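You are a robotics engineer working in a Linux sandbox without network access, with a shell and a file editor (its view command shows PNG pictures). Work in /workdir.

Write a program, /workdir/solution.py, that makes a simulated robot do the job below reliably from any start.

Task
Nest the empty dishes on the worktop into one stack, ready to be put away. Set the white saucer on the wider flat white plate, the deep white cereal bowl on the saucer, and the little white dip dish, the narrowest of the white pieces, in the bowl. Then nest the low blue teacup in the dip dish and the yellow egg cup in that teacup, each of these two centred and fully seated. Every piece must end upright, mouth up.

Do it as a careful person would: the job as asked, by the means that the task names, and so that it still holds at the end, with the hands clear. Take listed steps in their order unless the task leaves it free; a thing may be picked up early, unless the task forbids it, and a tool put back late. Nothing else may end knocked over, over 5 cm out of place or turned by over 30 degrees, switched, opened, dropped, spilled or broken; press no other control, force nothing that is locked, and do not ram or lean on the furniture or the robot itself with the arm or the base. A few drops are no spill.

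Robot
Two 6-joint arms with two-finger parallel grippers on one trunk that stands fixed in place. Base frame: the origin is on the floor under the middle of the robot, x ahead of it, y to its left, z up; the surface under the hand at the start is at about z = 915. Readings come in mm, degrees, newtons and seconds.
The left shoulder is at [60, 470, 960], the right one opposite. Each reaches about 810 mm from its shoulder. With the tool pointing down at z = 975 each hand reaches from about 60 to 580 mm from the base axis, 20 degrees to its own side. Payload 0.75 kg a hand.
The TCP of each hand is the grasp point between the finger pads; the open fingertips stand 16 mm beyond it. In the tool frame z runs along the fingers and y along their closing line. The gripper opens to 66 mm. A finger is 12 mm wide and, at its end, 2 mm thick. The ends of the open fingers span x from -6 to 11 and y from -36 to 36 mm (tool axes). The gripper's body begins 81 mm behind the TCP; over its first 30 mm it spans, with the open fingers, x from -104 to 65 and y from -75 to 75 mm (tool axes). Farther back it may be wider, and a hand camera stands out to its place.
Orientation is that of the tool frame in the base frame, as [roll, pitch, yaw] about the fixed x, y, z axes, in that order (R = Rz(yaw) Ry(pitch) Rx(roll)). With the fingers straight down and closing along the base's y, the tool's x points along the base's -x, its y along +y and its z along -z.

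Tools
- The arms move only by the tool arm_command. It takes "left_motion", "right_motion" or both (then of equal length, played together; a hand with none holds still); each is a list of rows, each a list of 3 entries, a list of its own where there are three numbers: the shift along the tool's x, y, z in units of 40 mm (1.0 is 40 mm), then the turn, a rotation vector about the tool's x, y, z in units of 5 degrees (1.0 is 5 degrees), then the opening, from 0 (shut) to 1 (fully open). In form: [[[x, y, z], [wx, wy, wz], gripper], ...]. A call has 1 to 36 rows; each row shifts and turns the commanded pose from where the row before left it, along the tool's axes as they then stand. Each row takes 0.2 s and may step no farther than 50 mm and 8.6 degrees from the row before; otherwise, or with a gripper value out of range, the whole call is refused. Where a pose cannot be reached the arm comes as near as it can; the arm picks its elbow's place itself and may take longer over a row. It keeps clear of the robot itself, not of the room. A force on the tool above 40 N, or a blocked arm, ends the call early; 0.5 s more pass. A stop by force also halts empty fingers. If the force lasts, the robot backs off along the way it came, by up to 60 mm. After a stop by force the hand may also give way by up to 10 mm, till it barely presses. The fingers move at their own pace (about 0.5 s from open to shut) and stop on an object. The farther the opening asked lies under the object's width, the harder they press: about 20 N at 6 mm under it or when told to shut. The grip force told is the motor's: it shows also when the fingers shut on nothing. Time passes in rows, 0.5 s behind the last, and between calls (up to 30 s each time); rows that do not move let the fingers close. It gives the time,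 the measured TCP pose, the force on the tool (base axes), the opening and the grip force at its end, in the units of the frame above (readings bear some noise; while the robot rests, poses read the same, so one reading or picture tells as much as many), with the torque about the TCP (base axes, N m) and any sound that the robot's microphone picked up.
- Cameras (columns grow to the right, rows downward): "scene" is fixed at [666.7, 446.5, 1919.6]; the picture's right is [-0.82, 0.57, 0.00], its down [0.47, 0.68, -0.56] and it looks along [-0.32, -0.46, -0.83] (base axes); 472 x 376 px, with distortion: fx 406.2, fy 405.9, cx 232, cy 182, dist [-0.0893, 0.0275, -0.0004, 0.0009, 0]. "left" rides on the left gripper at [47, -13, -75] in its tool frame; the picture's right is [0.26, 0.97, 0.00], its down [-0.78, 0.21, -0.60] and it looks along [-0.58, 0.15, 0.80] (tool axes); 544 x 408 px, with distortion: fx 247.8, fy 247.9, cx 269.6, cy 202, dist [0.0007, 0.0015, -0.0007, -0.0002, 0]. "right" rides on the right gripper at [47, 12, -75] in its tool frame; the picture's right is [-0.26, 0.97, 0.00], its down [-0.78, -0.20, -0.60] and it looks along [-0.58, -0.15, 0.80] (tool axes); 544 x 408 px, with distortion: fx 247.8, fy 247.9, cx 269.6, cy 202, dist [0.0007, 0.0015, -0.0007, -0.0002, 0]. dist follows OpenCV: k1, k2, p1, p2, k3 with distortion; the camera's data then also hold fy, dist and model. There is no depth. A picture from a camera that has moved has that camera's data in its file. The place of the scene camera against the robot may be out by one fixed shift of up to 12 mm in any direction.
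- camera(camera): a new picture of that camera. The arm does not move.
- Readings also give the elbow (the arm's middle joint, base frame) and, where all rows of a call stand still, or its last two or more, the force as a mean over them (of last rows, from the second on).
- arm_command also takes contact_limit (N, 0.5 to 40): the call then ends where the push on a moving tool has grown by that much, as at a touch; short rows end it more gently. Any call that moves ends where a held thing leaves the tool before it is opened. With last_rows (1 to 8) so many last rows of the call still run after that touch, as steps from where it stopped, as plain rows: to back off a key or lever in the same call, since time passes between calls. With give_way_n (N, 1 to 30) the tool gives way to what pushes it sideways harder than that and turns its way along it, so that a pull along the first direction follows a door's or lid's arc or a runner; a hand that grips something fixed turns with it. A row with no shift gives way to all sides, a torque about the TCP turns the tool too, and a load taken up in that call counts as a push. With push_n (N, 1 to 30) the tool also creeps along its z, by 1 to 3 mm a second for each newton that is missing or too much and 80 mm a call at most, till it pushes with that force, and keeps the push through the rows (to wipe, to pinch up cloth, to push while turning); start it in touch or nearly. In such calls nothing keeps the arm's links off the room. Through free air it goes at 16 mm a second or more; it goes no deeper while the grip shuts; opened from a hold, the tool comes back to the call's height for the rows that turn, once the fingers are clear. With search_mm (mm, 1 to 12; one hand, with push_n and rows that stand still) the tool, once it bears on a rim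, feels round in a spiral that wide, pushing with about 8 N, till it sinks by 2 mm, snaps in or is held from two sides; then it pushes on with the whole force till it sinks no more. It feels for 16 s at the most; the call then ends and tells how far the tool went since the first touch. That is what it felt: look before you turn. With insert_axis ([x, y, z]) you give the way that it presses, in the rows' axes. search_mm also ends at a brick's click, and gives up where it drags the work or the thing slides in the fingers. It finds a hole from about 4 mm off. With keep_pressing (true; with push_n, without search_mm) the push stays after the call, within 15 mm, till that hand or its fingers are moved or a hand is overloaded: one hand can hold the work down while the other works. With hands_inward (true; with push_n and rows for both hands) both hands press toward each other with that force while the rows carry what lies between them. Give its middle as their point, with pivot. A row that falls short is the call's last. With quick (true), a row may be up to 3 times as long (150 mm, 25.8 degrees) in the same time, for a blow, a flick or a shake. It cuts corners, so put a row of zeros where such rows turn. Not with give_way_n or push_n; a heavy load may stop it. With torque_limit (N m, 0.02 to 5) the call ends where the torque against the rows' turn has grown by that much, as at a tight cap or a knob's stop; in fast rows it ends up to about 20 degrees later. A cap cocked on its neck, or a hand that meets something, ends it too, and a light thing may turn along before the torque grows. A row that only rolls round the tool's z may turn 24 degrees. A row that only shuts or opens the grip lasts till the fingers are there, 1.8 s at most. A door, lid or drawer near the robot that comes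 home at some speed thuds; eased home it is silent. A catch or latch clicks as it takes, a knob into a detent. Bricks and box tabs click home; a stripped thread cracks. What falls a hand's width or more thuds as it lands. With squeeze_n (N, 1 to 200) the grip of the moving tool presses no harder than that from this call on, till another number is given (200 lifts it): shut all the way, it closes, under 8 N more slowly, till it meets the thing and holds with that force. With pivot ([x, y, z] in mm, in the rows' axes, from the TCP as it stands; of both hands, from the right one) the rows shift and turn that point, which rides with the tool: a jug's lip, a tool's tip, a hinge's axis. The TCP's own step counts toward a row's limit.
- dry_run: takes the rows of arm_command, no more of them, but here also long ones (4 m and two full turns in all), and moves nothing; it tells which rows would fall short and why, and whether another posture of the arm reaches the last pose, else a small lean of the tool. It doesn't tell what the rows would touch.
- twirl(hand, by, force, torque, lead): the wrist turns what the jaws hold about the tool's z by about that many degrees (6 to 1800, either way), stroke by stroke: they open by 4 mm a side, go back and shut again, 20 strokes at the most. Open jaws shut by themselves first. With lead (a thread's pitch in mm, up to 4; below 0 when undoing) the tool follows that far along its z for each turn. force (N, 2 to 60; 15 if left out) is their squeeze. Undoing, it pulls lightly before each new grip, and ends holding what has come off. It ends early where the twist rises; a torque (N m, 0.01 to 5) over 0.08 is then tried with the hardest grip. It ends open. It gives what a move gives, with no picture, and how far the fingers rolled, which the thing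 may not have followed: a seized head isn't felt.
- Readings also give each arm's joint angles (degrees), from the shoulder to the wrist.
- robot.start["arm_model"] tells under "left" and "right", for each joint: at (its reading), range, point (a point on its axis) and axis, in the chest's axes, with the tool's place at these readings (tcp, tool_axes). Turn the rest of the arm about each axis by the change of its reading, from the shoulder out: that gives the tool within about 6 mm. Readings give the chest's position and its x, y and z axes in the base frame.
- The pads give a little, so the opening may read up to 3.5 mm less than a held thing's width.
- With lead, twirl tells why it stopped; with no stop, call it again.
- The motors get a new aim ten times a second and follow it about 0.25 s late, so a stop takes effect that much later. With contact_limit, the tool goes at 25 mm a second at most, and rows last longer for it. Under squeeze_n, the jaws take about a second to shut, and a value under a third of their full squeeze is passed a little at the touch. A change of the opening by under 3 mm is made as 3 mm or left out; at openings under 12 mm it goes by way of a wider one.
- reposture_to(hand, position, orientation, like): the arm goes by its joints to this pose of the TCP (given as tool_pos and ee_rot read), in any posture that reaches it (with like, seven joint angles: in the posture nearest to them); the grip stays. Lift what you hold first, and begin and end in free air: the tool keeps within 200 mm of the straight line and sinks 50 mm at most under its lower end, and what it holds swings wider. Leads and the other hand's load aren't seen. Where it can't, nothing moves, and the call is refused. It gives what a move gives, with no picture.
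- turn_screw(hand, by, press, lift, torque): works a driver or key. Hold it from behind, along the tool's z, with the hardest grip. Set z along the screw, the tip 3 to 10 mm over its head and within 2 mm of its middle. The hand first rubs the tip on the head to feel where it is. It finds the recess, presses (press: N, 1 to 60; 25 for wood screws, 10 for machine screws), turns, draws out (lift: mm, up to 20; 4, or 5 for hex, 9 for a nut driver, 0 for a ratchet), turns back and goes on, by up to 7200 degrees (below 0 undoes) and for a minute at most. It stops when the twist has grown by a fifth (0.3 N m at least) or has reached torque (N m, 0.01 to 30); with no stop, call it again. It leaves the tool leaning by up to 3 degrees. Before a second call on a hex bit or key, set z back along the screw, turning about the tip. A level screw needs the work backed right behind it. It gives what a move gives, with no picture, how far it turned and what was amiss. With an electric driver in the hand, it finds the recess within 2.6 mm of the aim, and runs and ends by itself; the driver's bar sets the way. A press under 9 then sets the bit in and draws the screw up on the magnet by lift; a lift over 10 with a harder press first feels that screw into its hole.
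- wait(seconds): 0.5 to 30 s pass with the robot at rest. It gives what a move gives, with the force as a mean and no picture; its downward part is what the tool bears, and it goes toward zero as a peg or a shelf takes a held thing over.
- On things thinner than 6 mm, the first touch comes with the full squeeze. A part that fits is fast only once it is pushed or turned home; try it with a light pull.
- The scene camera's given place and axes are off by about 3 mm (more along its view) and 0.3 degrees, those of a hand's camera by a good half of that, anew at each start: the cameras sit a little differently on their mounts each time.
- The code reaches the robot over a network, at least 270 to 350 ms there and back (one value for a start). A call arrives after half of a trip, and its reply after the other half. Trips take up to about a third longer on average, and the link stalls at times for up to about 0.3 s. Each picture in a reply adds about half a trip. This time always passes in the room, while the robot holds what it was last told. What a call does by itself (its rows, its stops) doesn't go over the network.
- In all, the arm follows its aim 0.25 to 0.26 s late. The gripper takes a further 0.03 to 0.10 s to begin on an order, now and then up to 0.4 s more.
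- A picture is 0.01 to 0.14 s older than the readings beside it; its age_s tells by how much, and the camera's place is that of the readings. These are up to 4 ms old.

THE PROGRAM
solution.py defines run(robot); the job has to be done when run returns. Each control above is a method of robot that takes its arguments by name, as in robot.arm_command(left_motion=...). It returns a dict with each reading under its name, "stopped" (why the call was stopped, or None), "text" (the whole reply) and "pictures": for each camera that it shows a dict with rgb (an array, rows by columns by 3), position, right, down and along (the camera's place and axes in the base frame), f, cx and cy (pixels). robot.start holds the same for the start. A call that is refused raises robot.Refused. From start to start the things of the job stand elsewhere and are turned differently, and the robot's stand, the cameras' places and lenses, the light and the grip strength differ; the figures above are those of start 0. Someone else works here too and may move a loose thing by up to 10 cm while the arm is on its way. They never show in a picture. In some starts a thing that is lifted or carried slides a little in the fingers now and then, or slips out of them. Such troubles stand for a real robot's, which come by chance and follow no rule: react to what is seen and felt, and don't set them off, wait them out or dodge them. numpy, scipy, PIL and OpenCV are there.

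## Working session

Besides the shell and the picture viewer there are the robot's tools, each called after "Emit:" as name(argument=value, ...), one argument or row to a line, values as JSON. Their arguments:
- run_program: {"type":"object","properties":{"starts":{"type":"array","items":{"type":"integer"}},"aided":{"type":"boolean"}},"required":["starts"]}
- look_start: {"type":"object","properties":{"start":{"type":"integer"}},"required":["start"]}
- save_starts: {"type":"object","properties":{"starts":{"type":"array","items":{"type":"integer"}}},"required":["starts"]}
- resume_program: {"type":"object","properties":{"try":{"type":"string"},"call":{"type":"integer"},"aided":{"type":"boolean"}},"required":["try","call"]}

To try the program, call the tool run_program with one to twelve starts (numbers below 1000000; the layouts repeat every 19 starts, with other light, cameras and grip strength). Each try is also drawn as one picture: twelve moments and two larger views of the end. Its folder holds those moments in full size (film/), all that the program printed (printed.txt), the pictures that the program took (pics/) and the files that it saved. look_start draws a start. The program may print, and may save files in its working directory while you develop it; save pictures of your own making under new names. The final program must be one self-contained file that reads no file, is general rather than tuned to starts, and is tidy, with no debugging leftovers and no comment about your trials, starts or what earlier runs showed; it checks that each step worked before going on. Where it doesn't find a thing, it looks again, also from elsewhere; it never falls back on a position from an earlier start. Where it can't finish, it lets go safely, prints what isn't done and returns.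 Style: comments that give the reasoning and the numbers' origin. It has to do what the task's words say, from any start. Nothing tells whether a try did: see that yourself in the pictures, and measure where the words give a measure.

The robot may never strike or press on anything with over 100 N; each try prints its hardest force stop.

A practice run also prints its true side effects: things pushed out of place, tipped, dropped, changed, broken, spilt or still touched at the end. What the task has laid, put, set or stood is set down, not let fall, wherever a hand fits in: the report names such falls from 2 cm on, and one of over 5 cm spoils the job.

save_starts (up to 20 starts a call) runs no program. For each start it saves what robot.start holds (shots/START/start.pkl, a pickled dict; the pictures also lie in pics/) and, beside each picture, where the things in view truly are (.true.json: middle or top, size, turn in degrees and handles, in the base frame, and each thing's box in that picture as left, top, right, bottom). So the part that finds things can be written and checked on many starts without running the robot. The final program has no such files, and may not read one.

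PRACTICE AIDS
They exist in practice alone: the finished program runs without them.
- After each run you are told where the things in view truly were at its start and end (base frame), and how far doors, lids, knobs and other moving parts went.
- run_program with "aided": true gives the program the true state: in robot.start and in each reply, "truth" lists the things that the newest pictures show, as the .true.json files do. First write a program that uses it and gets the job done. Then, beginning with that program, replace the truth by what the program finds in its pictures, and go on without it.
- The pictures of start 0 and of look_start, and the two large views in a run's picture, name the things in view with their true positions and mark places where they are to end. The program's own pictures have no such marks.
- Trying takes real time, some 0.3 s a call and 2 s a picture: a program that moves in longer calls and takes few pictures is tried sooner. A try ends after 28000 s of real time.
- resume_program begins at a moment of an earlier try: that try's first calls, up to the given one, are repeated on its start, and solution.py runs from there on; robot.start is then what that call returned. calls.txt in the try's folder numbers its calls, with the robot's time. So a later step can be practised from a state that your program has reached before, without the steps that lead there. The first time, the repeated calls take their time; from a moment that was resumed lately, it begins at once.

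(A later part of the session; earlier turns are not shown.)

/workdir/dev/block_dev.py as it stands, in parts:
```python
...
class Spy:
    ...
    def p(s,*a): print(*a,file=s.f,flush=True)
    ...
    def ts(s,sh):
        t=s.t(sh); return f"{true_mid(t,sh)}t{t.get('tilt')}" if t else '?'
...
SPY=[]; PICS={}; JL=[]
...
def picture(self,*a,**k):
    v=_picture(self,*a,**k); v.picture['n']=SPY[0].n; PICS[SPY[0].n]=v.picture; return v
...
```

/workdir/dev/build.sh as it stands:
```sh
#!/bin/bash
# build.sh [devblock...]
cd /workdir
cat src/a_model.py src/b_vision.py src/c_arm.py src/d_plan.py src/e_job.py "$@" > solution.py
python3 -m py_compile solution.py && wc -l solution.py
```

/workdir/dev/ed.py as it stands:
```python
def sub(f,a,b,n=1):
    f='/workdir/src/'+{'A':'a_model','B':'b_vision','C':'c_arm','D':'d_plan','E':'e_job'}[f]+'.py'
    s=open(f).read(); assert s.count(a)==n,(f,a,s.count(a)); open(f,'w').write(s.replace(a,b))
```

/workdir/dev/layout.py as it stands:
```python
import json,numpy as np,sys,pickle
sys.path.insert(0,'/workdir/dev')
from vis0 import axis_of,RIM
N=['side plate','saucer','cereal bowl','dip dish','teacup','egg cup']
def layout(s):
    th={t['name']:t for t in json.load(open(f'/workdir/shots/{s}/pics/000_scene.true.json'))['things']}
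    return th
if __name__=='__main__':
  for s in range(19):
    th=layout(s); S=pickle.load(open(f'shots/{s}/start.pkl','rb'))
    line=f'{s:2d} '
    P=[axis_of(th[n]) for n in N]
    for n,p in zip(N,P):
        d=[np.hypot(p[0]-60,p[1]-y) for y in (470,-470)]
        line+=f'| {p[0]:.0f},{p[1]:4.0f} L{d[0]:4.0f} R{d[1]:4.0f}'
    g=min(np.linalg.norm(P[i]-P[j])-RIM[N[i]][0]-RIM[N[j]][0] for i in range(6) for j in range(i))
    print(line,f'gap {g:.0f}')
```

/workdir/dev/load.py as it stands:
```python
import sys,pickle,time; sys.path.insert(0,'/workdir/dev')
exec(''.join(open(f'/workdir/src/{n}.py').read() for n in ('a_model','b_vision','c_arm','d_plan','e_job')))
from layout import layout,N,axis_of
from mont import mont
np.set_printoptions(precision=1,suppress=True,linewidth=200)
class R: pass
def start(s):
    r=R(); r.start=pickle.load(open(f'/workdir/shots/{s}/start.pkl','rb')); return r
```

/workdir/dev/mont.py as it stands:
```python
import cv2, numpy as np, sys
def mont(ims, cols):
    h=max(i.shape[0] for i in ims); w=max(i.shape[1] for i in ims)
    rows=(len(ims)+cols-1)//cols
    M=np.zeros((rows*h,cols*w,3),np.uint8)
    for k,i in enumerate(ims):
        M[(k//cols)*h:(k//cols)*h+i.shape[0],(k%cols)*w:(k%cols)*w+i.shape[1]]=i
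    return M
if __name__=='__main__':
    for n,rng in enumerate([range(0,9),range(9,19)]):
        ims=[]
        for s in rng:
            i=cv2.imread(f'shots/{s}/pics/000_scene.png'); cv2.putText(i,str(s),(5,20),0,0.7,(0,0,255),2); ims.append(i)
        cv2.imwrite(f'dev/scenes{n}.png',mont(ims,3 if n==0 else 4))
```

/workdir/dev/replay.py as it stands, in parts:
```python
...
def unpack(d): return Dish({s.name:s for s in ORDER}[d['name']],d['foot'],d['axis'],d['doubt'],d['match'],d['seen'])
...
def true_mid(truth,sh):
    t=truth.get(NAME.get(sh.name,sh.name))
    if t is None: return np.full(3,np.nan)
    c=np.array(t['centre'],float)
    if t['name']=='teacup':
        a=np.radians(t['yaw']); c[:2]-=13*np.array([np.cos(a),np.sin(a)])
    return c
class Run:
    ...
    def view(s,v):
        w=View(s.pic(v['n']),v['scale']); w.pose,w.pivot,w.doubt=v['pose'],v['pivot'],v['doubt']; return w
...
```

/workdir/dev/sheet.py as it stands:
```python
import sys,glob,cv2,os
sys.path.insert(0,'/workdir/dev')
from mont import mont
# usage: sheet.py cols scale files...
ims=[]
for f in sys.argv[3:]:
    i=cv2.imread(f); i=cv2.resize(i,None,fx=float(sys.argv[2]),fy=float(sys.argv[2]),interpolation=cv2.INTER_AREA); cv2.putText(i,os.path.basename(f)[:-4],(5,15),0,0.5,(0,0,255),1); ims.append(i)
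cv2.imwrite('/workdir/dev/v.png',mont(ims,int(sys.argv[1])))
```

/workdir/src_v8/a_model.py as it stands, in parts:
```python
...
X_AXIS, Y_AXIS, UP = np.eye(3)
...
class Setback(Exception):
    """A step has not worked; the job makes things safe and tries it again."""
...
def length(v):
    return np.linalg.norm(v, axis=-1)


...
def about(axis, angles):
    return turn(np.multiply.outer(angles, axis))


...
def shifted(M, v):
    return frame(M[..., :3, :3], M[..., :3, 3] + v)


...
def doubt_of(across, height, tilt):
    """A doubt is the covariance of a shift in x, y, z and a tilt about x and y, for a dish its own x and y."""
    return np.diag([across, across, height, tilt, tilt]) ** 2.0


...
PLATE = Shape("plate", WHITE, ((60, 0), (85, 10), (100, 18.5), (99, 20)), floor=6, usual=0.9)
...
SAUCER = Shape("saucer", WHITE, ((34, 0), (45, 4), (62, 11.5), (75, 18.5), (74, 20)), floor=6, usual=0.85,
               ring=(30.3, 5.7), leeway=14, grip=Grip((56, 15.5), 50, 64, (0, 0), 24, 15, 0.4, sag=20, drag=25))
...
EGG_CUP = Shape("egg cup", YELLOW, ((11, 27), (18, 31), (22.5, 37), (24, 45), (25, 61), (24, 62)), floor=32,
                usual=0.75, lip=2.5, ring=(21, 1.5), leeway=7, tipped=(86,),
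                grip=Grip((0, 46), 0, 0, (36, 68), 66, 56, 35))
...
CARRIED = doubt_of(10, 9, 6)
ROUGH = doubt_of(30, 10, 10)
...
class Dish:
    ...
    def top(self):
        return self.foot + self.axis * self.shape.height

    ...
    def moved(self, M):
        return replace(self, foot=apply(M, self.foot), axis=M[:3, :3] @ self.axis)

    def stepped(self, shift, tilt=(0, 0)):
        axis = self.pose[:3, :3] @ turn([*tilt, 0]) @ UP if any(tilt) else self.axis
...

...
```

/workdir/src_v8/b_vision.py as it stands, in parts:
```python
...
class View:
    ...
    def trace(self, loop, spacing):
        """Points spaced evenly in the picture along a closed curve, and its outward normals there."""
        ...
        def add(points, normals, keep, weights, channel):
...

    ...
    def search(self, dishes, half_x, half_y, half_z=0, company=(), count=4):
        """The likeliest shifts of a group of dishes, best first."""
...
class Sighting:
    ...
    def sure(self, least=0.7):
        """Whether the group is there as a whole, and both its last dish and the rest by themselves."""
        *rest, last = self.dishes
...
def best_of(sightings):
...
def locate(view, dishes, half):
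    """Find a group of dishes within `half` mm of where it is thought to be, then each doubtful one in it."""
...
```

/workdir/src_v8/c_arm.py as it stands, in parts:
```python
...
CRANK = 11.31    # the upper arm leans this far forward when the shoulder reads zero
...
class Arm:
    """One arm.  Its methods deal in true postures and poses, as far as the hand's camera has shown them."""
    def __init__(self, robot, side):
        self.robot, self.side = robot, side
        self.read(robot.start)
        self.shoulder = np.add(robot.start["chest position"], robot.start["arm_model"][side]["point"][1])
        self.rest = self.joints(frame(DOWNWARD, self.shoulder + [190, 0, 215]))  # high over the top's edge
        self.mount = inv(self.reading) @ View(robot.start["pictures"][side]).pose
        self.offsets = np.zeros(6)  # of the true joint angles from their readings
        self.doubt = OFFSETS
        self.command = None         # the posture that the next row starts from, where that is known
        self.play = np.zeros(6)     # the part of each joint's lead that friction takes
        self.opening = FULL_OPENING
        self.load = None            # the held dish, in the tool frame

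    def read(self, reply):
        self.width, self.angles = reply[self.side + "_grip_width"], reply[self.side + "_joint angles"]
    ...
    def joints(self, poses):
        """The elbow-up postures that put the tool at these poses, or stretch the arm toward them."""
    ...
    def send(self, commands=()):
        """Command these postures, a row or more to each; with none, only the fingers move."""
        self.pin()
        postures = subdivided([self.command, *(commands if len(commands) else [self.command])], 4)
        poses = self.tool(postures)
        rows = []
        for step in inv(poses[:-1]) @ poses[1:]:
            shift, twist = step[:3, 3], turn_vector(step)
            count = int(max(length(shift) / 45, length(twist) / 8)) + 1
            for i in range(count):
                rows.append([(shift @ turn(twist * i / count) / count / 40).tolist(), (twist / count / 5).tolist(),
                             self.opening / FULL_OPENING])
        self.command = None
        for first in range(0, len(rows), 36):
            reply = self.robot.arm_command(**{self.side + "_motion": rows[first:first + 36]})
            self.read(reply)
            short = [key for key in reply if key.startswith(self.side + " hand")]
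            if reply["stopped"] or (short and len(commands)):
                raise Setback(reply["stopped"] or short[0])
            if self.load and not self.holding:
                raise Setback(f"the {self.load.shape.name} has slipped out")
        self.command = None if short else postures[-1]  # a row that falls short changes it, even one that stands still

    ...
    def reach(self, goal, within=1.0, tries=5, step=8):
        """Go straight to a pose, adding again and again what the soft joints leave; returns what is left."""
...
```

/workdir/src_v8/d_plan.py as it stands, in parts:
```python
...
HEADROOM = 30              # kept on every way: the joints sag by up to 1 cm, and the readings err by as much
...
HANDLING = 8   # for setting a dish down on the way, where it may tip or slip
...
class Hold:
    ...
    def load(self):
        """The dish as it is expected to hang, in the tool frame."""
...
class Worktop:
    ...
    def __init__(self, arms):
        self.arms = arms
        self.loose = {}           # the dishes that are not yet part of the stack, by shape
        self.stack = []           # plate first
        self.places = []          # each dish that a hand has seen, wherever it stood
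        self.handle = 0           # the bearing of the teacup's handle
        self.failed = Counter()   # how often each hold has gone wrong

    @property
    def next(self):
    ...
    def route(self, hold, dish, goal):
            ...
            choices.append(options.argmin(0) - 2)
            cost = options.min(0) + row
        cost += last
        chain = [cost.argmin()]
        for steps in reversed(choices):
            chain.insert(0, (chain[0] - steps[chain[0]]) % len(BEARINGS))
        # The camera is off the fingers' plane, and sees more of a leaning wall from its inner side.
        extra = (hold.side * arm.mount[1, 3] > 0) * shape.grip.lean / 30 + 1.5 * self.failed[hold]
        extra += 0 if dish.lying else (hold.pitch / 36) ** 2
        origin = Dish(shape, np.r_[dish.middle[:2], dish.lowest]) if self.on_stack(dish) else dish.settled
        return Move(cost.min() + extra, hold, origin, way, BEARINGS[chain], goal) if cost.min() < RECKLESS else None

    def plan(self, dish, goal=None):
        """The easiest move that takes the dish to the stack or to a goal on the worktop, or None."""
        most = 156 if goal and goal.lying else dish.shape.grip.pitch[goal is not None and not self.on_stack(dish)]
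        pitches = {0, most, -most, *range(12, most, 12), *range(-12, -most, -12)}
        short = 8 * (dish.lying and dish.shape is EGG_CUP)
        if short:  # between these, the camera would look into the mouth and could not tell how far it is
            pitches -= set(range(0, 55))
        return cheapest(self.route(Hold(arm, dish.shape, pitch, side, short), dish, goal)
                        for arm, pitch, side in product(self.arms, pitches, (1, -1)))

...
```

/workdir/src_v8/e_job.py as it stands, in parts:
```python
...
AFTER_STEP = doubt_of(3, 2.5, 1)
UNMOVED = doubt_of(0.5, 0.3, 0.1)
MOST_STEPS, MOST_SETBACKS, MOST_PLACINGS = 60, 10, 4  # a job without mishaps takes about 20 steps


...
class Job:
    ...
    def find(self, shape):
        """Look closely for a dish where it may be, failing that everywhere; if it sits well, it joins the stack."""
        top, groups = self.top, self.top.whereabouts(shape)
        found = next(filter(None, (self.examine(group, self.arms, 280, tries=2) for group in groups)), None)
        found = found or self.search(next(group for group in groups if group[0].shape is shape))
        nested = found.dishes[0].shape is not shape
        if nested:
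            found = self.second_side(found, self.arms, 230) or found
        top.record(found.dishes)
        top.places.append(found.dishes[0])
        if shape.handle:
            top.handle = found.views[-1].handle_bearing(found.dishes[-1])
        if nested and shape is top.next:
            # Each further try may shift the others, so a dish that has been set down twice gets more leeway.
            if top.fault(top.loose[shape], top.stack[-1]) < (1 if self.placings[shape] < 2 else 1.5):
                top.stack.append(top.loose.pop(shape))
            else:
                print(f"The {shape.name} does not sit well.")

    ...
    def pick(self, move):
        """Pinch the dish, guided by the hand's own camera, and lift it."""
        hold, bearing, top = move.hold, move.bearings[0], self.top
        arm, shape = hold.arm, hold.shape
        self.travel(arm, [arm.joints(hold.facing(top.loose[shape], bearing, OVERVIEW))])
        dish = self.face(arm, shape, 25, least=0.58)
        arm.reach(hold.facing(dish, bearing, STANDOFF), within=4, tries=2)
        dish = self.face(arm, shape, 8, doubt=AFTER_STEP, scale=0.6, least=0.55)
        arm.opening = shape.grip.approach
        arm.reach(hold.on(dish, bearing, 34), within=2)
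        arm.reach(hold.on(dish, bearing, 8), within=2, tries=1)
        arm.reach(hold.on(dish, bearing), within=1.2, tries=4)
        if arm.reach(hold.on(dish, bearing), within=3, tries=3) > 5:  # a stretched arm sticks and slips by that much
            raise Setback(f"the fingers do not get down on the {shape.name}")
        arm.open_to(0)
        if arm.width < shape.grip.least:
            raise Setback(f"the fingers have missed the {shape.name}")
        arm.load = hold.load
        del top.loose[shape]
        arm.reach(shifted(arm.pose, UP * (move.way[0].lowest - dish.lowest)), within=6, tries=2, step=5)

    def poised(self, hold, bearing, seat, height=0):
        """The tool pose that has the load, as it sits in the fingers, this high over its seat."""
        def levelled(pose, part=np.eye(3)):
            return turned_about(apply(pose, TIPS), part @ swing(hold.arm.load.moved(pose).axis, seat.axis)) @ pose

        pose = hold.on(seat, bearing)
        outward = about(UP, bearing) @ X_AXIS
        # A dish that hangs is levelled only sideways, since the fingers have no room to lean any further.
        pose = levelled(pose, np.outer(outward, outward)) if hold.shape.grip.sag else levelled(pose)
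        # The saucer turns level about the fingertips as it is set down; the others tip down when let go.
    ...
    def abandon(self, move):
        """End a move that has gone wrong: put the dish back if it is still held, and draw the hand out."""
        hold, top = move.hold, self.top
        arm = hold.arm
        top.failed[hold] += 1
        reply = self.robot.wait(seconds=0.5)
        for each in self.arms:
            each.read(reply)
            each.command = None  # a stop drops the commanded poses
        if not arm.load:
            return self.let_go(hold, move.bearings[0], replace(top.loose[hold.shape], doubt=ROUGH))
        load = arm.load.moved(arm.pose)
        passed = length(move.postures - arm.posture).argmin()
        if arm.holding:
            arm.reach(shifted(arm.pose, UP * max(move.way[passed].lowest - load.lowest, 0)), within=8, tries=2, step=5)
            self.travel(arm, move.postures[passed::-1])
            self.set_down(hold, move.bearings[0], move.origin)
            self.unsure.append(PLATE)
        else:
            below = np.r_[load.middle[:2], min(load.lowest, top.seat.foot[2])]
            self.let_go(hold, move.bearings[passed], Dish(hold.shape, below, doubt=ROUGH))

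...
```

View /workdir/dev/v.png

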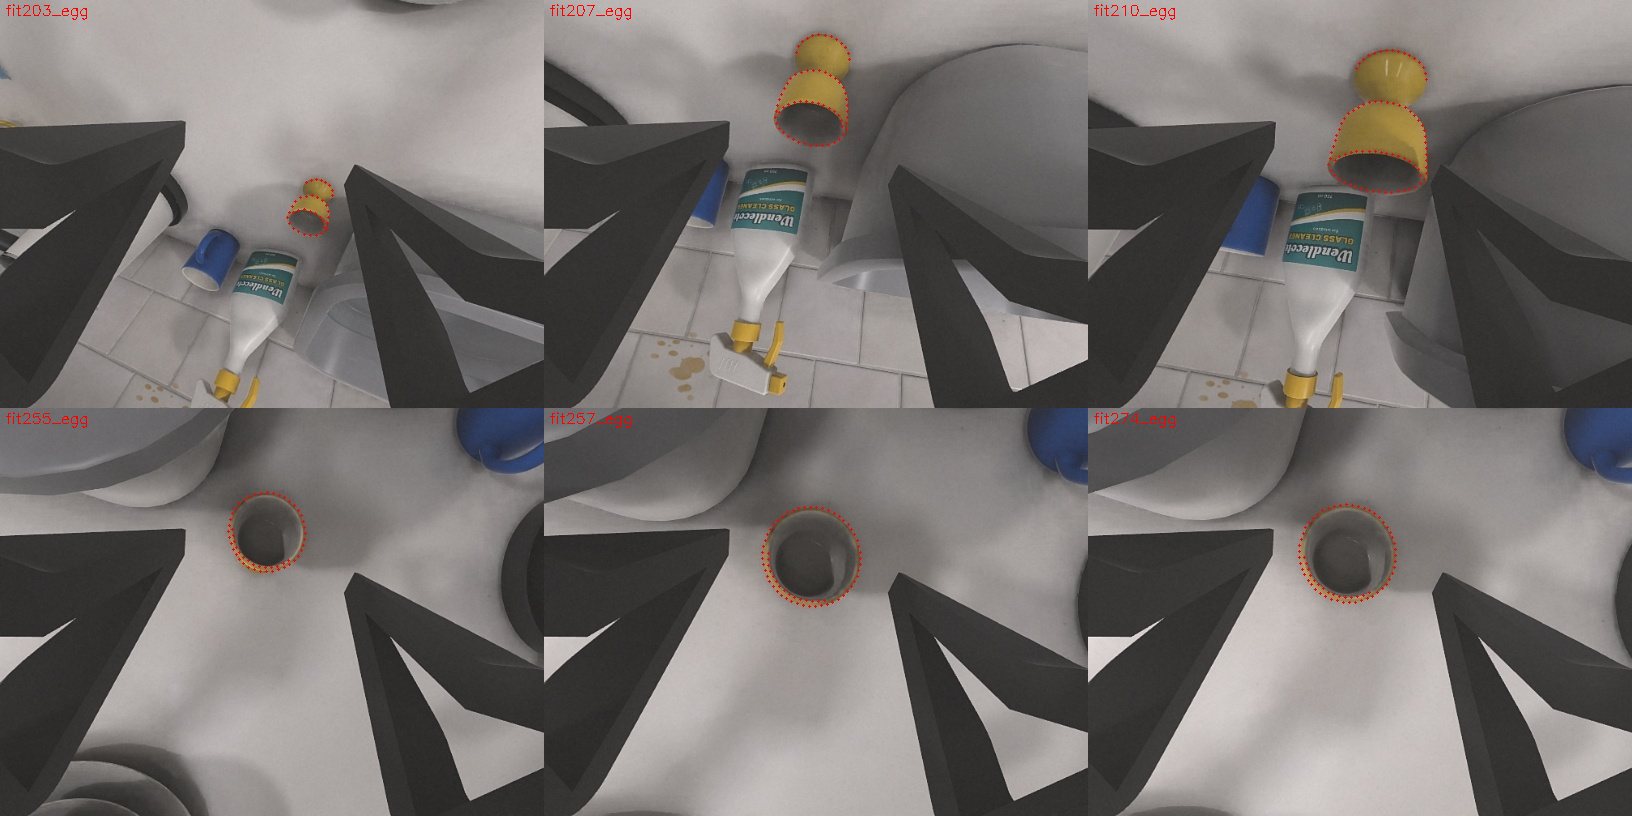

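```bash
cd /workdir/dev; python3 - <<'EOF'
from load import *
import glob
log,P=pickle.load(open('/workdir/runs/031_start132/log.pkl','rb'))
t=log[-1]['truth']
for k,v in t.items():
    if 'wash' in k or 'rack' in k or 'egg' in k or 'kettle' == k: print(k,{a:b for a,b in v.items() if a not in('box',)})
r=start(0); A={s:Arm(r,s) for s in('left','right')}
# friction coefficient per run and arm: |F| sin(bend/2) at ends of moves with stretched elbow
for f in sorted(glob.glob('/workdir/runs/0[23]*_start*/joints.pkl')):
    J=pickle.load(open(f,'rb')); out=[]
    for side in('left','right'):
        v=[length(np.array(j['F']))*np.sin(np.radians(j['q'][2]-CRANK)/2) for j in J if j['side']==side and j['q'][2]<80 and not j['load'] and j['F']]
        m=[length(np.array(j['F'])) for j in J if j['side']==side and j['F']]
        out.append(f"{side[0]} n{len(v):3d} k90 {np.percentile(v,90) if v else 0:4.1f} max {max(v) if v else 0:4.1f} Fmax {max(m):4.1f}")
    print(f.split('/')[3],' | '.join(out))
EOF
```

```text
egg cup {'name': 'egg cup', 'centre': [681.0, 327.0, 946.0], 'size': [50.0, 50.0, 62.0], 'yaw': 130.0, 'tilt': 0, 'foot_top_z': [915.0, 977.0]}
washing up bowl {'name': 'washing up bowl', 'centre': [781.0, 537.0, 990.0], 'size': [360.0, 320.0, 150.0], 'yaw': -84.0, 'tilt': 0, 'foot_top_z': [915.0, 1065.0]}
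kettle {'name': 'kettle', 'centre': [773.0, -22.0, 1029.0], 'size': [219.0, 156.0, 196.0], 'yaw': -120.0, 'tilt': 0, 'foot_top_z': [931.0, 1127.0], 'handles': [[726.0, -103.0, 1044.0]]}
dish rack {'name': 'dish rack', 'centre': [750.0, 950.0, 978.0], 'size': [420.0, 320.0, 125.0], 'yaw': -90.0, 'tilt': 0, 'foot_top_z': [915.0, 1040.0]}
020_start77 l n 11 k90 10.9 max 11.2 Fmax 21.7 | r n 20 k90 10.8 max 11.5 Fmax 37.0
020_start78 l n  1 k90  8.2 max  8.2 Fmax 18.7 | r n  1 k90  8.8 max  8.8 Fmax 15.9
020_start79 l n 14 k90  9.9 max 10.5 Fmax 28.2 | r n 29 k90  9.2 max 10.5 Fmax 31.9
020_start80 l n 13 k90 10.4 max 10.8 Fmax 23.5 | r n 25 k90 10.7 max 11.0 Fmax 32.7
020_start81 l n 23 k90 10.6 max 10.9 Fmax 24.9 | r n 29 k90 11.9 max 12.3 Fmax 30.1
020_start82 l n 12 k90 10.4 max 10.7 Fmax 27.3 | r n 22 k90 10.4 max 11.4 Fmax 26.5
020_start84 l n 24 k90  9.8 max 11.5 Fmax 24.3 | r n 31 k90 10.3 max 11.3 Fmax 32.1
020_start85 l n 21 k90 10.6 max 11.4 Fmax 29.6 | r n 37 k90 11.4 max 12.8 Fmax 27.6
020_start88 l n 17 k90 11.5 max 13.9 Fmax 33.6 | r n 33 k90 10.1 max 10.6 Fmax 28.9
020_start91 l n  7 k90 10.8 max 11.4 Fmax 25.4 | r n 20 k90 11.0 max 11.7 Fmax 29.4
020_start92 l n 21 k90 11.1 max 12.0 Fmax 24.9 | r n 28 k90 11.2 max 12.0 Fmax 34.3
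020_start93 l n 30 k90 10.6 max 10.8 Fmax 29.6 | r n 23 k90 10.5 max 11.0 Fmax 25.1
022_start107 l n 15 k90 11.3 max 13.6 Fmax 35.1 | r n 50 k90 10.2 max 11.2 Fmax 32.6
022_start108 l n 19 k90 10.4 max 10.5 Fmax 25.6 | r n 15 k90  9.9 max 10.5 Fmax 30.7
022_start109 l n 10 k90 10.3 max 10.7 Fmax 28.9 | r n 21 k90  9.6 max 10.8 Fmax 28.5
022_start110 l n 13 k90 10.8 max 11.1 Fmax 27.0 | r n 31 k90 10.3 max 11.0 Fmax 32.7
022_start111 l n 20 k90 11.0 max 11.2 Fmax 25.8 | r n 20 k90 10.7 max 11.8 Fmax 29.1
022_start112 l n 23 k90 10.3 max 10.7 Fmax 27.6 | r n 26 k90 10.8 max 11.7 Fmax 35.5
022_start113 l n 22 k90 11.0 max 11.6 Fmax 29.2 | r n 18 k90 10.1 max 11.9 Fmax 29.3
022_start114 l n 27 k90  9.3 max 10.0 Fmax 26.4 | r n 25 k90 11.0 max 11.3 Fmax 30.0
022_start115 l n  6 k90 10.4 max 11.1 Fmax 20.3 | r n 10 k90 10.7 max 11.5 Fmax 27.9
022_start116 l n 13 k90  9.1 max  9.8 Fmax 25.1 | r n 21 k90 10.4 max 11.6 Fmax 26.1
022_start117 l n  6 k90  9.0 max  9.0 Fmax 19.6 | r n  4 k90  9.6 max 10.0 Fmax 22.5
022_start118 l n 14 k90 10.4 max 11.5 Fmax 25.4 | r n 27 k90 10.4 max 10.7 Fmax 34.6
026_start114 l n  4 k90  9.2 max  9.4 Fmax 18.6 | r n 15 k90 11.4 max 12.4 Fmax 33.3
027_start66 l n  5 k90  9.7 max  9.7 Fmax 22.7 | r n 25 k90 11.8 max 12.6 Fmax 28.5
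028_start113 l n 20 k90 11.5 max 11.7 Fmax 25.6 | r n 16 k90 10.4 max 11.8 Fmax 28.0
028_start115 l n 11 k90 11.1 max 11.3 Fmax 24.5 | r n 21 k90 10.8 max 11.2 Fmax 30.1
028_start117 l n 13 k90  9.4 max 10.1 Fmax 28.5 | r n 29 k90  9.6 max 11.0 Fmax 29.8
028_start119 l n 19 k90 10.3 max 11.5 Fmax 23.9 | r n 28 k90 11.2 max 11.8 Fmax 28.4
028_start120 l n 16 k90 10.3 max 10.5 Fmax 24.3 | r n 22 k90 10.8 max 11.2 Fmax 28.1
028_start121 l n 10 k90 11.5 max 11.9 Fmax 34.7 | r n 21 k90  9.6 max 10.4 Fmax 22.0
028_start122 l n 35 k90  9.9 max 10.7 Fmax 24.6 | r n 21 k90 10.0 max 10.6 Fmax 29.6
028_start123 l n 22 k90 11.4 max 12.1 Fmax 32.1 | r n 30 k90 11.0 max 11.6 Fmax 31.5
028_start124 l n 10 k90 10.3 max 10.7 Fmax 33.1 | r n 23 k90 11.3 max 12.7 Fmax 27.2
028_start125 l n 15 k90 11.4 max 11.6 Fmax 34.1 | r n 24 k90  9.9 max 10.2 Fmax 22.9
028_start126 l n 16 k90 11.3 max 13.1 Fmax 34.8 | r n 31 k90  9.7 max 10.5 Fmax 26.7
028_start127 l n 45 k90 10.5 max 11.9 Fmax 28.7 | r n 20 k90 10.0 max 10.6 Fmax 28.6
031_start119 l n 19 k90 10.9 max 11.3 Fmax 24.9 | r n 25 k90 11.9 max 12.8 Fmax 30.2
031_start122 l n 18 k90  9.9 max 11.0 Fmax 23.5 | r n 23 k90 10.2 max 10.6 Fmax 25.9
031_start127 l n  7 k90 10.2 max 11.2 Fmax 19.9 | r n  6 k90  9.2 max  9.3 Fmax 25.3
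031_start128 l n 13 k90 10.2 max 10.3 Fmax 29.2 | r n 31 k90  9.7 max 10.4 Fmax 34.9
031_start129 l n 12 k90 11.1 max 11.3 Fmax 26.4 | r n 28 k90 10.7 max 11.8 Fmax 32.3
031_start130 l n 21 k90 11.1 max 12.6 Fmax 24.9 | r n 20 k90 10.6 max 11.9 Fmax 31.5
031_start131 l n 28 k90 10.8 max 12.7 Fmax 27.1 | r n 32 k90 10.4 max 11.3 Fmax 36.6
031_start132 l n 54 k90 11.2 max 16.4 Fmax 35.0 | r n 10 k90  8.9 max  9.1 Fmax 24.5
031_start133 l n  9 k90 10.2 max 10.8 Fmax 33.0 | r n 16 k90 11.1 max 11.2 Fmax 29.8
031_start84 l n 22 k90  9.9 max 10.5 Fmax 23.3 | r n 25 k90  9.6 max 11.2 Fmax 27.0
```

```bash
cd /workdir/dev; cat > twidth.py <<'EOF'
import glob,re,numpy as np
from collections import defaultdict
D=defaultdict(list); P=defaultdict(list)
for f in sorted(glob.glob('../runs/0*_start*/trace.txt')):
    name=f.split('/')[2]
    if name<'016': continue
    sh=None; cur=None
    for l in open(f):
        if l.startswith('PLAN'):
            m=re.match(r'PLAN \d+ (.*?) (left|right) pitch (\S+) side (\S+)',l); sh=m and m.groups(); cur=None
        m=re.search(r'pick (egg|tea) (\S+)/(\S+) t(\S+) est',l)
        if m and sh and float(m[4])<10: P[m[1],int(float(sh[2]))].append(float(m[2]))
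        m=re.search(r'(\d+) shut w (\S+) \[(.*)\]t(\d+)',l)
        if m: shut=(float(m[2]),np.array(m[3].split(),float),int(m[4]))
        m=re.search(r'(\d+) lifted w (\S+) \[(.*)\]t(\d+)',l)
        if m and sh: cur=dict(run=name,n=int(m[1]),pitch=sh[2],shut=shut[0],lift=float(m[2]),t=int(m[4]),T=None,seat=None,rise=np.array(m[3].split(),float)[2]-shut[1][2]); D[sh[0]].append(cur)
        m=re.search(r'exam .* T(\d+)',l)
        if m and cur and cur['T'] is None: cur['T']=int(m[1])
        m=re.search(r'seat w (\S+)',l)
        if m and cur and cur['seat'] is None: cur['seat']=float(m[1]); cur=None
for k,v in D.items():
    d=np.array([x['lift']-x['shut'] for x in v]); print(k,len(v),'lift-shut',np.percentile(d,[0,3,10,50,90,97,100]).round(1))
    d=np.array([x['seat']-x['lift'] for x in v if x['seat'] is not None]); print('     seat-lift',np.percentile(d,[0,3,10,50,90,97,100]).round(1))
for x in D['bowl']:
    if x['shut']<8 or abs(x['lift']-x['shut'])>1 or (x['seat'] and abs(x['seat']-x['lift'])>2) or (x['T'] or 0)>6: print(*x.values())
for k in sorted(P): print(k,len(P[k]),np.percentile(P[k],[0,10,50]).round(2))
EOF
python3 twidth.py; cat replay.py
```

```text
saucer 72 lift-shut [-4.9 -3.8 -3.5 -2.5 -1.9 -1.7 -0.8]
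     seat-lift [0.4 1.3 1.5 2.1 3.  3.1 3.6]
bowl 72 lift-shut [-6.5 -6.1 -0.2  0.   0.1  0.3  5.3]
     seat-lift [-9.1 -6.8 -6.3  0.   0.   0.3  0.3]
dip dish 76 lift-shut [-7.5 -6.  -5.2 -1.5 -0.6 -0.4 -0.2]
     seat-lift [-6.2 -4.8 -0.8  0.   0.   0.2  4.2]
teacup 93 lift-shut [-2.2 -0.6 -0.4  0.   0.   0.   0. ]
     seat-lift [-5.  -0.9 -0.3  0.   0.1  0.3  0.6]
egg cup 100 lift-shut [-0.6 -0.   0.   0.   0.   0.   2.3]
     seat-lift [-46.6  -2.4  -0.8   0.    0.    0.    1. ]
016_start39 90 0 9.9 9.9 3 2 3.0 30.0
016_start41 78 -12 10.1 3.8 3 3 3.8 22.0
016_start45 113 0 9.4 9.4 2 2 3.1 31.0
016_start47 155 0 3.1 3.1 2 2 3.1 28.0
017_start64 69 0 4.3 4.3 2 2 4.3 32.0
017_start65 82 0 9.9 3.9 1 2 3.9 12.0
017_start68 112 -12 10.2 3.7 7 12 3.4 9.0
017_start73 72 0 3.0 3.0 2 2 3.0 21.0
020_start88 74 0 9.6 9.6 1 1 2.9 25.0
020_start92 80 0 3.9 3.7 2 2 3.7 28.0
022_start108 66 0 11.0 16.3 16 1 10.6 8.0
022_start113 122 0 3.1 3.1 3 4 3.0 27.0
022_start114 72 0 9.9 9.9 1 4 3.3 23.0
022_start116 83 -12 4.2 4.0 2 2 4.0 56.0
022_start118 72 -24 4.3 4.3 2 2 4.3 27.0
028_start115 76 0 9.9 9.9 2 1 3.1 22.0
028_start119 75 -24 9.5 9.5 3 2 3.5 31.0
028_start119 145 -12 8.5 8.5 2 8 8.5 55.0
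028_start122 73 0 9.6 9.6 0 2 3.0 26.0
028_start125 80 0 3.0 3.0 3 4 3.0 23.0
031_start119 72 -24 4.2 3.8 0 0 3.8 24.0
031_start122 82 0 9.6 9.6 0 2 3.0 28.0
031_start127 73 0 9.7 3.8 9 20 3.8 5.0
031_start132 79 0 9.6 3.5 2 2 3.5 20.0
('egg', -68) 38 [0.17 0.65 0.79]
('egg', -60) 40 [0.29 0.69 0.94]
('egg', -48) 10 [0.95 0.99 1.08]
('egg', -36) 116 [0.   0.94 1.06]
('egg', -24) 18 [0.81 0.84 0.99]
('egg', 36) 9 [0.21 0.28 0.41]
('tea', -48) 18 [0.83 0.9  0.98]
('tea', -36) 78 [0.12 0.82 0.91]
('tea', -24) 38 [0.   0.92 1.  ]
('tea', -12) 28 [0.91 0.97 1.12]
('tea', 0) 6 [1.04 1.06 1.18]
from load import *
def unpack(d): return Dish({s.name:s for s in ORDER}[d['name']],d['foot'],d['axis'],d['doubt'],d['match'],d['seen'])
NAME={'plate':'side plate','bowl':'cereal bowl'}
def true_mid(truth,sh):
    t=truth.get(NAME.get(sh.name,sh.name))
    if t is None: return np.full(3,np.nan)
    c=np.array(t['centre'],float)
    if t['name']=='teacup':
        a=np.radians(t['yaw']); c[:2]-=13*np.array([np.cos(a),np.sin(a)])
    return c
class Run:
    def __init__(s,name):
        s.name=name; s.no=int(name.split('start')[1]); s.log,s.P=pickle.load(open(f'/workdir/runs/{name}/log.pkl','rb'))
    def pic(s,n):
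        p=dict(s.P[n]); p['rgb']=cv2.imdecode(p['rgb'],1); return p
    def view(s,v):
        w=View(s.pic(v['n']),v['scale']); w.pose,w.pivot,w.doubt=v['pose'],v['pivot'],v['doubt']; return w
def draw(found,name):
    view=found.views[-1]; D=found.dishes; im=view.picture['rgb'][:,:,::-1].copy()
    for x in D:
        for u in (view.project(view.edges(x,D,6*view.scale)[0])+.5)/view.scale-.5: cv2.circle(im,tuple(np.rint(u).astype(int).tolist()),1,(0,0,255) if x is D[-1] else (0,160,0),-1)
    cv2.imwrite(name,im)
```

```bash
cd /workdir/dev; grep -h "slipped\|leaves\|left the" ../runs/0[123]*_start*/trace.txt | sed -E 's/^## [0-9]+ //; s/!! [0-9]+ //' | cut -c1-70 | sort | uniq -c | sort -rn | head; cat > tshove.py <<'EOF'
from replay import *
R=Run('031_start127'); seen=set()
for e in R.log:
    if e['n'] in(100,103,111,121) and e['n'] not in seen:
        seen.add(e['n']); v=R.view(e['given'][0]); D=[unpack(d) for d in e['given'][1]]
        t0=time.time(); f=locate(v,[D[0],replace(D[1],doubt=ROUGH)],40)
        d=f.dishes; print(e['n'],[(round(x.match,2),round(x.seen,2)) for x in d],d[1].middle-d[0].middle,round(d[1].tilt),f.sure(),round(time.time()-t0,1))
        for tilt in (18,):
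            ways=[[D[0],replace(D[1].stepped(about(UP,b)@X_AXIS*70+UP*10),axis=about(UP,b)@about(Y_AXIS,-tilt)@UP,doubt=CARRIED)] for b in range(0,360,30)]
            t0=time.time(); f=best_of(locate(v,w,40) for w in ways)
            d=f.dishes; print('   tilted',[(round(x.match,2),round(x.seen,2)) for x in d],d[1].middle-d[0].middle,round(d[1].tilt),f.sure(),round(time.time()-t0,1))
print(true_mid(e['truth'],SAUCER)-true_mid(e['truth'],PLATE))
EOF
python3 tshove.py
```

```text
      2 Setback: stopped in row 11 (right hand): the held thing left the tool;
      2    stopped in row 11 (right hand): the held thing left the tool; the c
      1 Trying again: stopped in row 9 (left hand): the held thing left the to
      1 Trying again: stopped in row 8 (left hand): the held thing left the to
      1 Trying again: stopped in row 18 (right hand): the held thing left the 
      1 Setback: stopped in row 9 (right hand): the held thing left the tool; 
      1 Setback: stopped in row 8 (right hand): the held thing left the tool; 
      1 Setback: stopped in row 7 (right hand): the held thing left the tool; 
      1 Setback: stopped in row 30 (left hand): the held thing left the tool; 
      1 Setback: stopped in row 21 (right hand): the held thing left the tool;
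100 [(np.float64(0.99), np.float64(0.67)), (np.float64(0.62), np.float64(0.74))] [15.1 80.6  4.5] 13 True 1.5
   tilted [(np.float64(1.01), np.float64(0.65)), (np.float64(1.07), np.float64(0.78))] [10.  86.6 22.8] 22 True 6.3
103 [(np.float64(0.97), np.float64(0.64)), (np.float64(0.73), np.float64(0.87))] [18.2 84.7  7.5] 12 True 1.3
   tilted [(np.float64(0.97), np.float64(0.63)), (np.float64(0.94), np.float64(0.88))] [17.6 83.9 17. ] 22 True 6.1
111 [(np.float64(1.05), np.float64(0.67)), (np.float64(0.7), np.float64(0.73))] [12.4 81.5  9.8] 13 True 1.2
   tilted [(np.float64(1.05), np.float64(0.66)), (np.float64(1.08), np.float64(0.74))] [ 9.7 86.2 23.4] 22 True 6.1
121 [(np.float64(0.32), np.float64(0.68)), (np.float64(0.36), np.float64(0.57))] [-53.2  77.1   6.8] 2 False 0.9
   tilted [(np.float64(0.32), np.float64(0.72)), (np.float64(0.36), np.float64(0.47))] [-66.7  87.2  15.9] 18 False 5.5
[16. 81. 17.]
```

```bash
cd /workdir/dev; cat > e2.py <<'EOF'
from ed import sub
# --- a stopped hand
sub('C','''        self.load = None            # the held dish, in the tool frame
''','''        self.load = None            # the held dish, in the tool frame
        self.stopped = False        # whether the robot has cut the last motion short
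''')
sub('C','''            self.read(reply)
            short =''','''            self.read(reply)
            self.stopped = bool(reply["stopped"])
            short =''')
sub('C','''            if reply["stopped"] or (short''','''            if self.stopped or (short''')
sub('D','''        self.failed = Counter()   # how often each hold has gone wrong
''','''        self.failed = Counter()   # how often each hold has gone wrong
        self.blocked = []         # the holds in which the empty hand has met something
''')
sub('D','''        extra += 0 if dish.lying else (hold.pitch / 36) ** 2
''','''        extra += 0 if dish.lying else (hold.pitch / 36) ** 2
        # What has stopped the hand is not modelled, and only a very different slant will pass it.
        extra += 2 * HANDLING * sum(other.arm is arm and other.shape is shape
                                    and abs(abs(other.pitch) - abs(hold.pitch)) <= 12 for other in self.blocked)
''')
sub('D','''        if short:  # between these, the camera would look into the mouth and could not tell how far it is
''','''        if dish.shape is EGG_CUP:  # between these, the camera would look into the mouth and see too little of the cup
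''')
sub('E','''        top.failed[hold] += 1
''','''        top.failed[hold] += 1
        if arm.stopped and not arm.load:
            top.blocked.append(hold)
''')
# --- the stack has lost its top dish
sub('E','''        found = found or self.search(next(''','''        if not found and shape is PLATE and len(top.stack) > 1:  # it cannot have gone far, so it is no longer whole
            dish = top.stack.pop()
            top.loose[dish.shape] = replace(dish, doubt=ROUGH)
            return self.unsure.append(dish.shape)
        found = found or self.search(next(''')
# --- the load has slid
sub('E','''UNMOVED = doubt_of(0.5, 0.3, 0.1)
''','''UNMOVED = doubt_of(0.5, 0.3, 0.1)
IN_HAND = doubt_of(4, 4, 4)
''')
sub('E','''        arm.reach(shifted(arm.pose, UP * (move.way[0].lowest - dish.lowest)), within=6, tries=2, step=5)
''','''        arm.reach(shifted(arm.pose, UP * (move.way[0].lowest - dish.lowest)), within=6, tries=2, step=5)
        if self.has_slid(arm):
            raise Setback(f"the {shape.name} has slid in the fingers")

    def has_slid(self, arm):
        """Whether the hand's own camera misses the load, or finds it too low to clear the other dishes."""
        view, load = arm.picture(IN_HAND, 0.5), arm.load.moved(arm.pose)
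        found = locate(view, [load], 16)
        seen = found.dishes[0].moved(view.pose @ inv(found.views[-1].pose))
        return not found.sure(0.55) or load.lowest - seen.lowest > HEADROOM - 10
''')
EOF
python3 e2.py; cat > block_slid.py <<'EOF'
_slid=Job.has_slid
def has_slid(self,arm):
    r=_slid(self,arm); R=SPY[0]; load=arm.load.moved(arm.pose)
    R.p('  ',R.n,'SLID?',r,'expected',load.middle,'t%.0f'%load.tilt,'true',R.ts(load.shape)); return r and ACT
Job.has_slid=has_slid
ACT=False
EOF
cd ..; dev/build.sh dev/block_dev.py dev/block_slid.py
```

```text
1780 solution.py
```

Emit:
run_program(
  starts=[127,132],
  aided=true,
)

```text
start 127: the program ran to its end; ended at 577 s after 247 calls; force stops 0; side effects: none; picture: runs/032_start127/film.png
truly, at the start (base frame, mm): saucer middle [273.0, 283.0, 925.0], turned -95.0 degrees; side plate middle [352.0, 55.0, 925.0], turned -2.0 degrees; cereal bowl middle [346.0, -208.0, 949.0], turned -76.0 degrees; dip dish middle [547.0, -148.0, 930.0], turned 48.0 degrees; teacup middle [497.0, 262.0, 946.0], turned 172.0 degrees; egg cup middle [537.0, 47.0, 946.0], turned 107.0 degrees
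truly, at the end (base frame, mm): saucer middle [356.0, 63.0, 931.0], turned -86.0 degrees; side plate middle [353.0, 60.0, 925.0], turned -1.0 degrees; cereal bowl middle [359.0, 64.0, 961.0], turned -61.0 degrees; dip dish middle [363.0, 62.0, 950.0], turned 89.0 degrees; teacup middle [357.0, 66.0, 976.0], turned 138.0 degrees; egg cup middle [366.0, 57.0, 983.0], turned 87.0 degrees; blue dish cloth middle [566.0, -586.0, 919.0], its own corners [[584.0, -589.0, 917.0], [485.0, -655.0, 919.0], [630.0, -643.0, 916.0], [623.0, -498.0, 918.0]], 73% lying open
truly, parts that move: kettle switch turns from 0 (shut) to 14 (open) degrees: 0 at the start, 0 to 0 on the way, 0 at the end; kettle lid turns from 0 (shut) to 82 (open) degrees: -0 at the start, -0 to -0 on the way, -0 at the end; left base cupboard door turns from 0 (shut) to 108 (open) degrees: 0 at the start, 0 to 0 on the way, 0 at the end; spray bottle trigger turns from 0 (shut) to 20 (open) degrees: -0 at the start, -0 to -0 on the way, -0 at the end
Setback: the teacup is not where it was
All six dishes are nested.

start 132: the program ran to its end; ended at 694 s after 299 calls; force stops 0; side effects: none; picture: runs/032_start132/film.png
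truly, at the start (base frame, mm): saucer middle [287.0, 715.0, 925.0], turned 153.0 degrees; side plate middle [373.0, 362.0, 925.0], turned -107.0 degrees; cereal bowl middle [306.0, 68.0, 949.0], turned -52.0 degrees; dip dish middle [531.0, 85.0, 930.0], turned 100.0 degrees; teacup middle [521.0, 648.0, 946.0], turned 36.0 degrees; egg cup middle [634.0, 278.0, 946.0], turned 130.0 degrees; ice cube tray middle [540.0, -520.0, 931.0], turned -88.0 degrees; blue dish cloth middle [566.0, -286.0, 919.0], its own corners [[584.0, -289.0, 917.0], [485.0, -355.0, 919.0], [631.0, -343.0, 916.0], [623.0, -198.0, 918.0]], 73% lying open; teaspoon middle [655.0, -530.0, 922.0], turned -80.0 degrees
truly, at the end (base frame, mm): saucer middle [371.0, 361.0, 931.0], turned 113.0 degrees; side plate middle [373.0, 362.0, 925.0], turned -107.0 degrees; cereal bowl middle [375.0, 362.0, 961.0], turned -31.0 degrees; dip dish middle [376.0, 359.0, 950.0], turned 120.0 degrees; teacup middle [385.0, 359.0, 977.0], turned 4.0 degrees; egg cup middle [372.0, 358.0, 983.0], turned 135.0 degrees; ice cube tray middle [540.0, -520.0, 931.0], turned -88.0 degrees
truly, parts that move: spray bottle trigger turns from 0 (shut) to 20 (open) degrees: -0 at the start, -0 to -0 on the way, -0 at the end; kettle switch turns from 0 (shut) to 14 (open) degrees: 0 at the start, 0 to 0 on the way, 0 at the end; kettle lid turns from 0 (shut) to 82 (open) degrees: -0 at the start, -0 to -0 on the way, -0 at the end; top drawer slides from 0 (shut) to 575 (open) mm: 0 at the start, 0 to 0 on the way, 0 at the end; left base cupboard door turns from 0 (shut) to 108 (open) degrees: 0 at the start, 0 to 0 on the way, 0 at the end; second drawer slides from 0 (shut) to 575 (open) mm: 0 at the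 start, 0 to 0 on the way, 0 at the end
Setback: the egg cup is not where it was
All six dishes are nested.
```

```bash
cd /workdir; for r in 032_start127 032_start132; do grep -E "has_s|SLID|^PLAN|^##" runs/$r/trace.txt | sed -E 's/ +/ /g; s/\. / /g; s/\.\]/]/g' | cut -c1-170; done; cd dev; L=$(grep -h "SLID" ../runs/032_start127/trace.txt | awk '{printf "../runs/032_start127/fit%03d_*.jpg ", $1}'); M=$(grep -h "SLID" ../runs/032_start132/trace.txt | awk '{printf "../runs/032_start132/fit%03d_*.jpg ", $1}'); python3 sheet.py 4 0.7 $L $M
```

```text
PLAN 27 saucer left pitch 0 side 1 bearings 100 100 cost 0.8 None handle 170
 37 has_s sau 0.88/0.5 t20.2 est[272 281.1] true[273 286 965]t21
 37 SLID? False expected [269.2 283.2 963.8] t20 true [273 286 965]t21
PLAN 65 bowl right pitch -12 side -1 bearings 260 270 cost 0.6 None handle 170
 76 has_s bow 0.91/0.3 t1.1 est[ 341.6 -207.4] true[ 342 -204 973]t2
 76 SLID? False expected [ 342.2 -208.4 971.8] t1 true [ 342 -204 973]t2
PLAN 103 dip dish right pitch -24 side 1 bearings 150 180 cost 2.9 None handle 170
 115 has_s dip 0.76/0.7 t10.0 est[ 544.2 -155.7] true[ 548 -143 960]t8
 115 SLID? False expected [ 548.5 -157.5 959.8] t10 true [ 548 -143 960]t8
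PLAN 149 teacup left pitch -24 side -1 bearings 220 210 cost 1.1 None handle 170
## 153 Setback: the teacup is not where it was
PLAN 163 teacup left pitch -12 side -1 bearings 220 180 cost 1.0 None handle 170
 174 has_s tea 1.03/0.6 t0.5 est[493.7 337.9] true[507 338.3 971 ]t1
 174 SLID? False expected [498.5 336.2 970.5] t0 true [507 338.3 971 ]t1
PLAN 205 egg cup left pitch -36 side 1 bearings 60 40 cost 5.1 None handle 140
 219 has_s egg 0.98/0.6 t0.3 est[532.5 39.6] true[537 47 980]t1
 219 SLID? False expected [533.3 38.9 977.6] t0 true [537 47 980]t1
## 247 All six dishes are nested.
PLAN 24 saucer left pitch 0 side 1 bearings 160 120 cost 0.6 None handle 35
 36 has_s sau 0.78/0.5 t19.9 est[291.8 707.9] true[286 714 967]t19
 36 SLID? False expected [283.3 716.2 965.4] t20 true [286 714 967]t19
PLAN 77 bowl left pitch 0 side 1 bearings 100 120 cost 0.3 None handle 35
 90 has_s bow 1.13/0.2 t0.4 est[299.5 63.4] true[306 68 980]t1
 90 SLID? False expected [300.1 61.2 981.8] t0 true [306 68 980]t1
PLAN 122 dip dish left pitch -24 side -1 bearings 200 220 cost 1.4 None handle 35
 135 has_s dip 0.96/0.7 t10.3 est[520.4 82.1] true[529 85 965]t11
 135 SLID? False expected [525.5 80.4 966.4] t10 true [529 85 965]t11
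PLAN 167 teacup left pitch -24 side 1 bearings 130 100 cost 0.8 None handle 35
 180 has_s tea 1.36/0.3 t0.1 est[502.7 628.2] true[508 637.1 972 ]t0
 180 SLID? False expected [504.1 629.3 970.6] t0 true [508 637.1 972 ]t0
PLAN 214 egg cup left pitch -36 side 1 bearings 70 70 cost 1.4 None handle 5
## 218 Setback: the egg cup is not where it was
PLAN 229 egg cup left pitch -48 side 1 bearings 70 70 cost 11.1 (array([370., 155., 915]), 0) handle 5
 240 has_s egg 1.05/0.7 t0.9 est[674.7 234.6] true[675 240 974]t1
 240 SLID? False expected [677.1 234.6 971.6] t1 true [675 240 974]t1
PLAN 253 egg cup left pitch -12 side 1 bearings 60 60 cost 0.4 None handle 5
 264 has_s egg 0.88/0.6 t0.4 est[371.3 153.1] true[378 164 977]t1
 264 SLID? False expected [375.8 153.9 975.4] t0 true [378 164 977]t1
## 299 All six dishes are nested.
```

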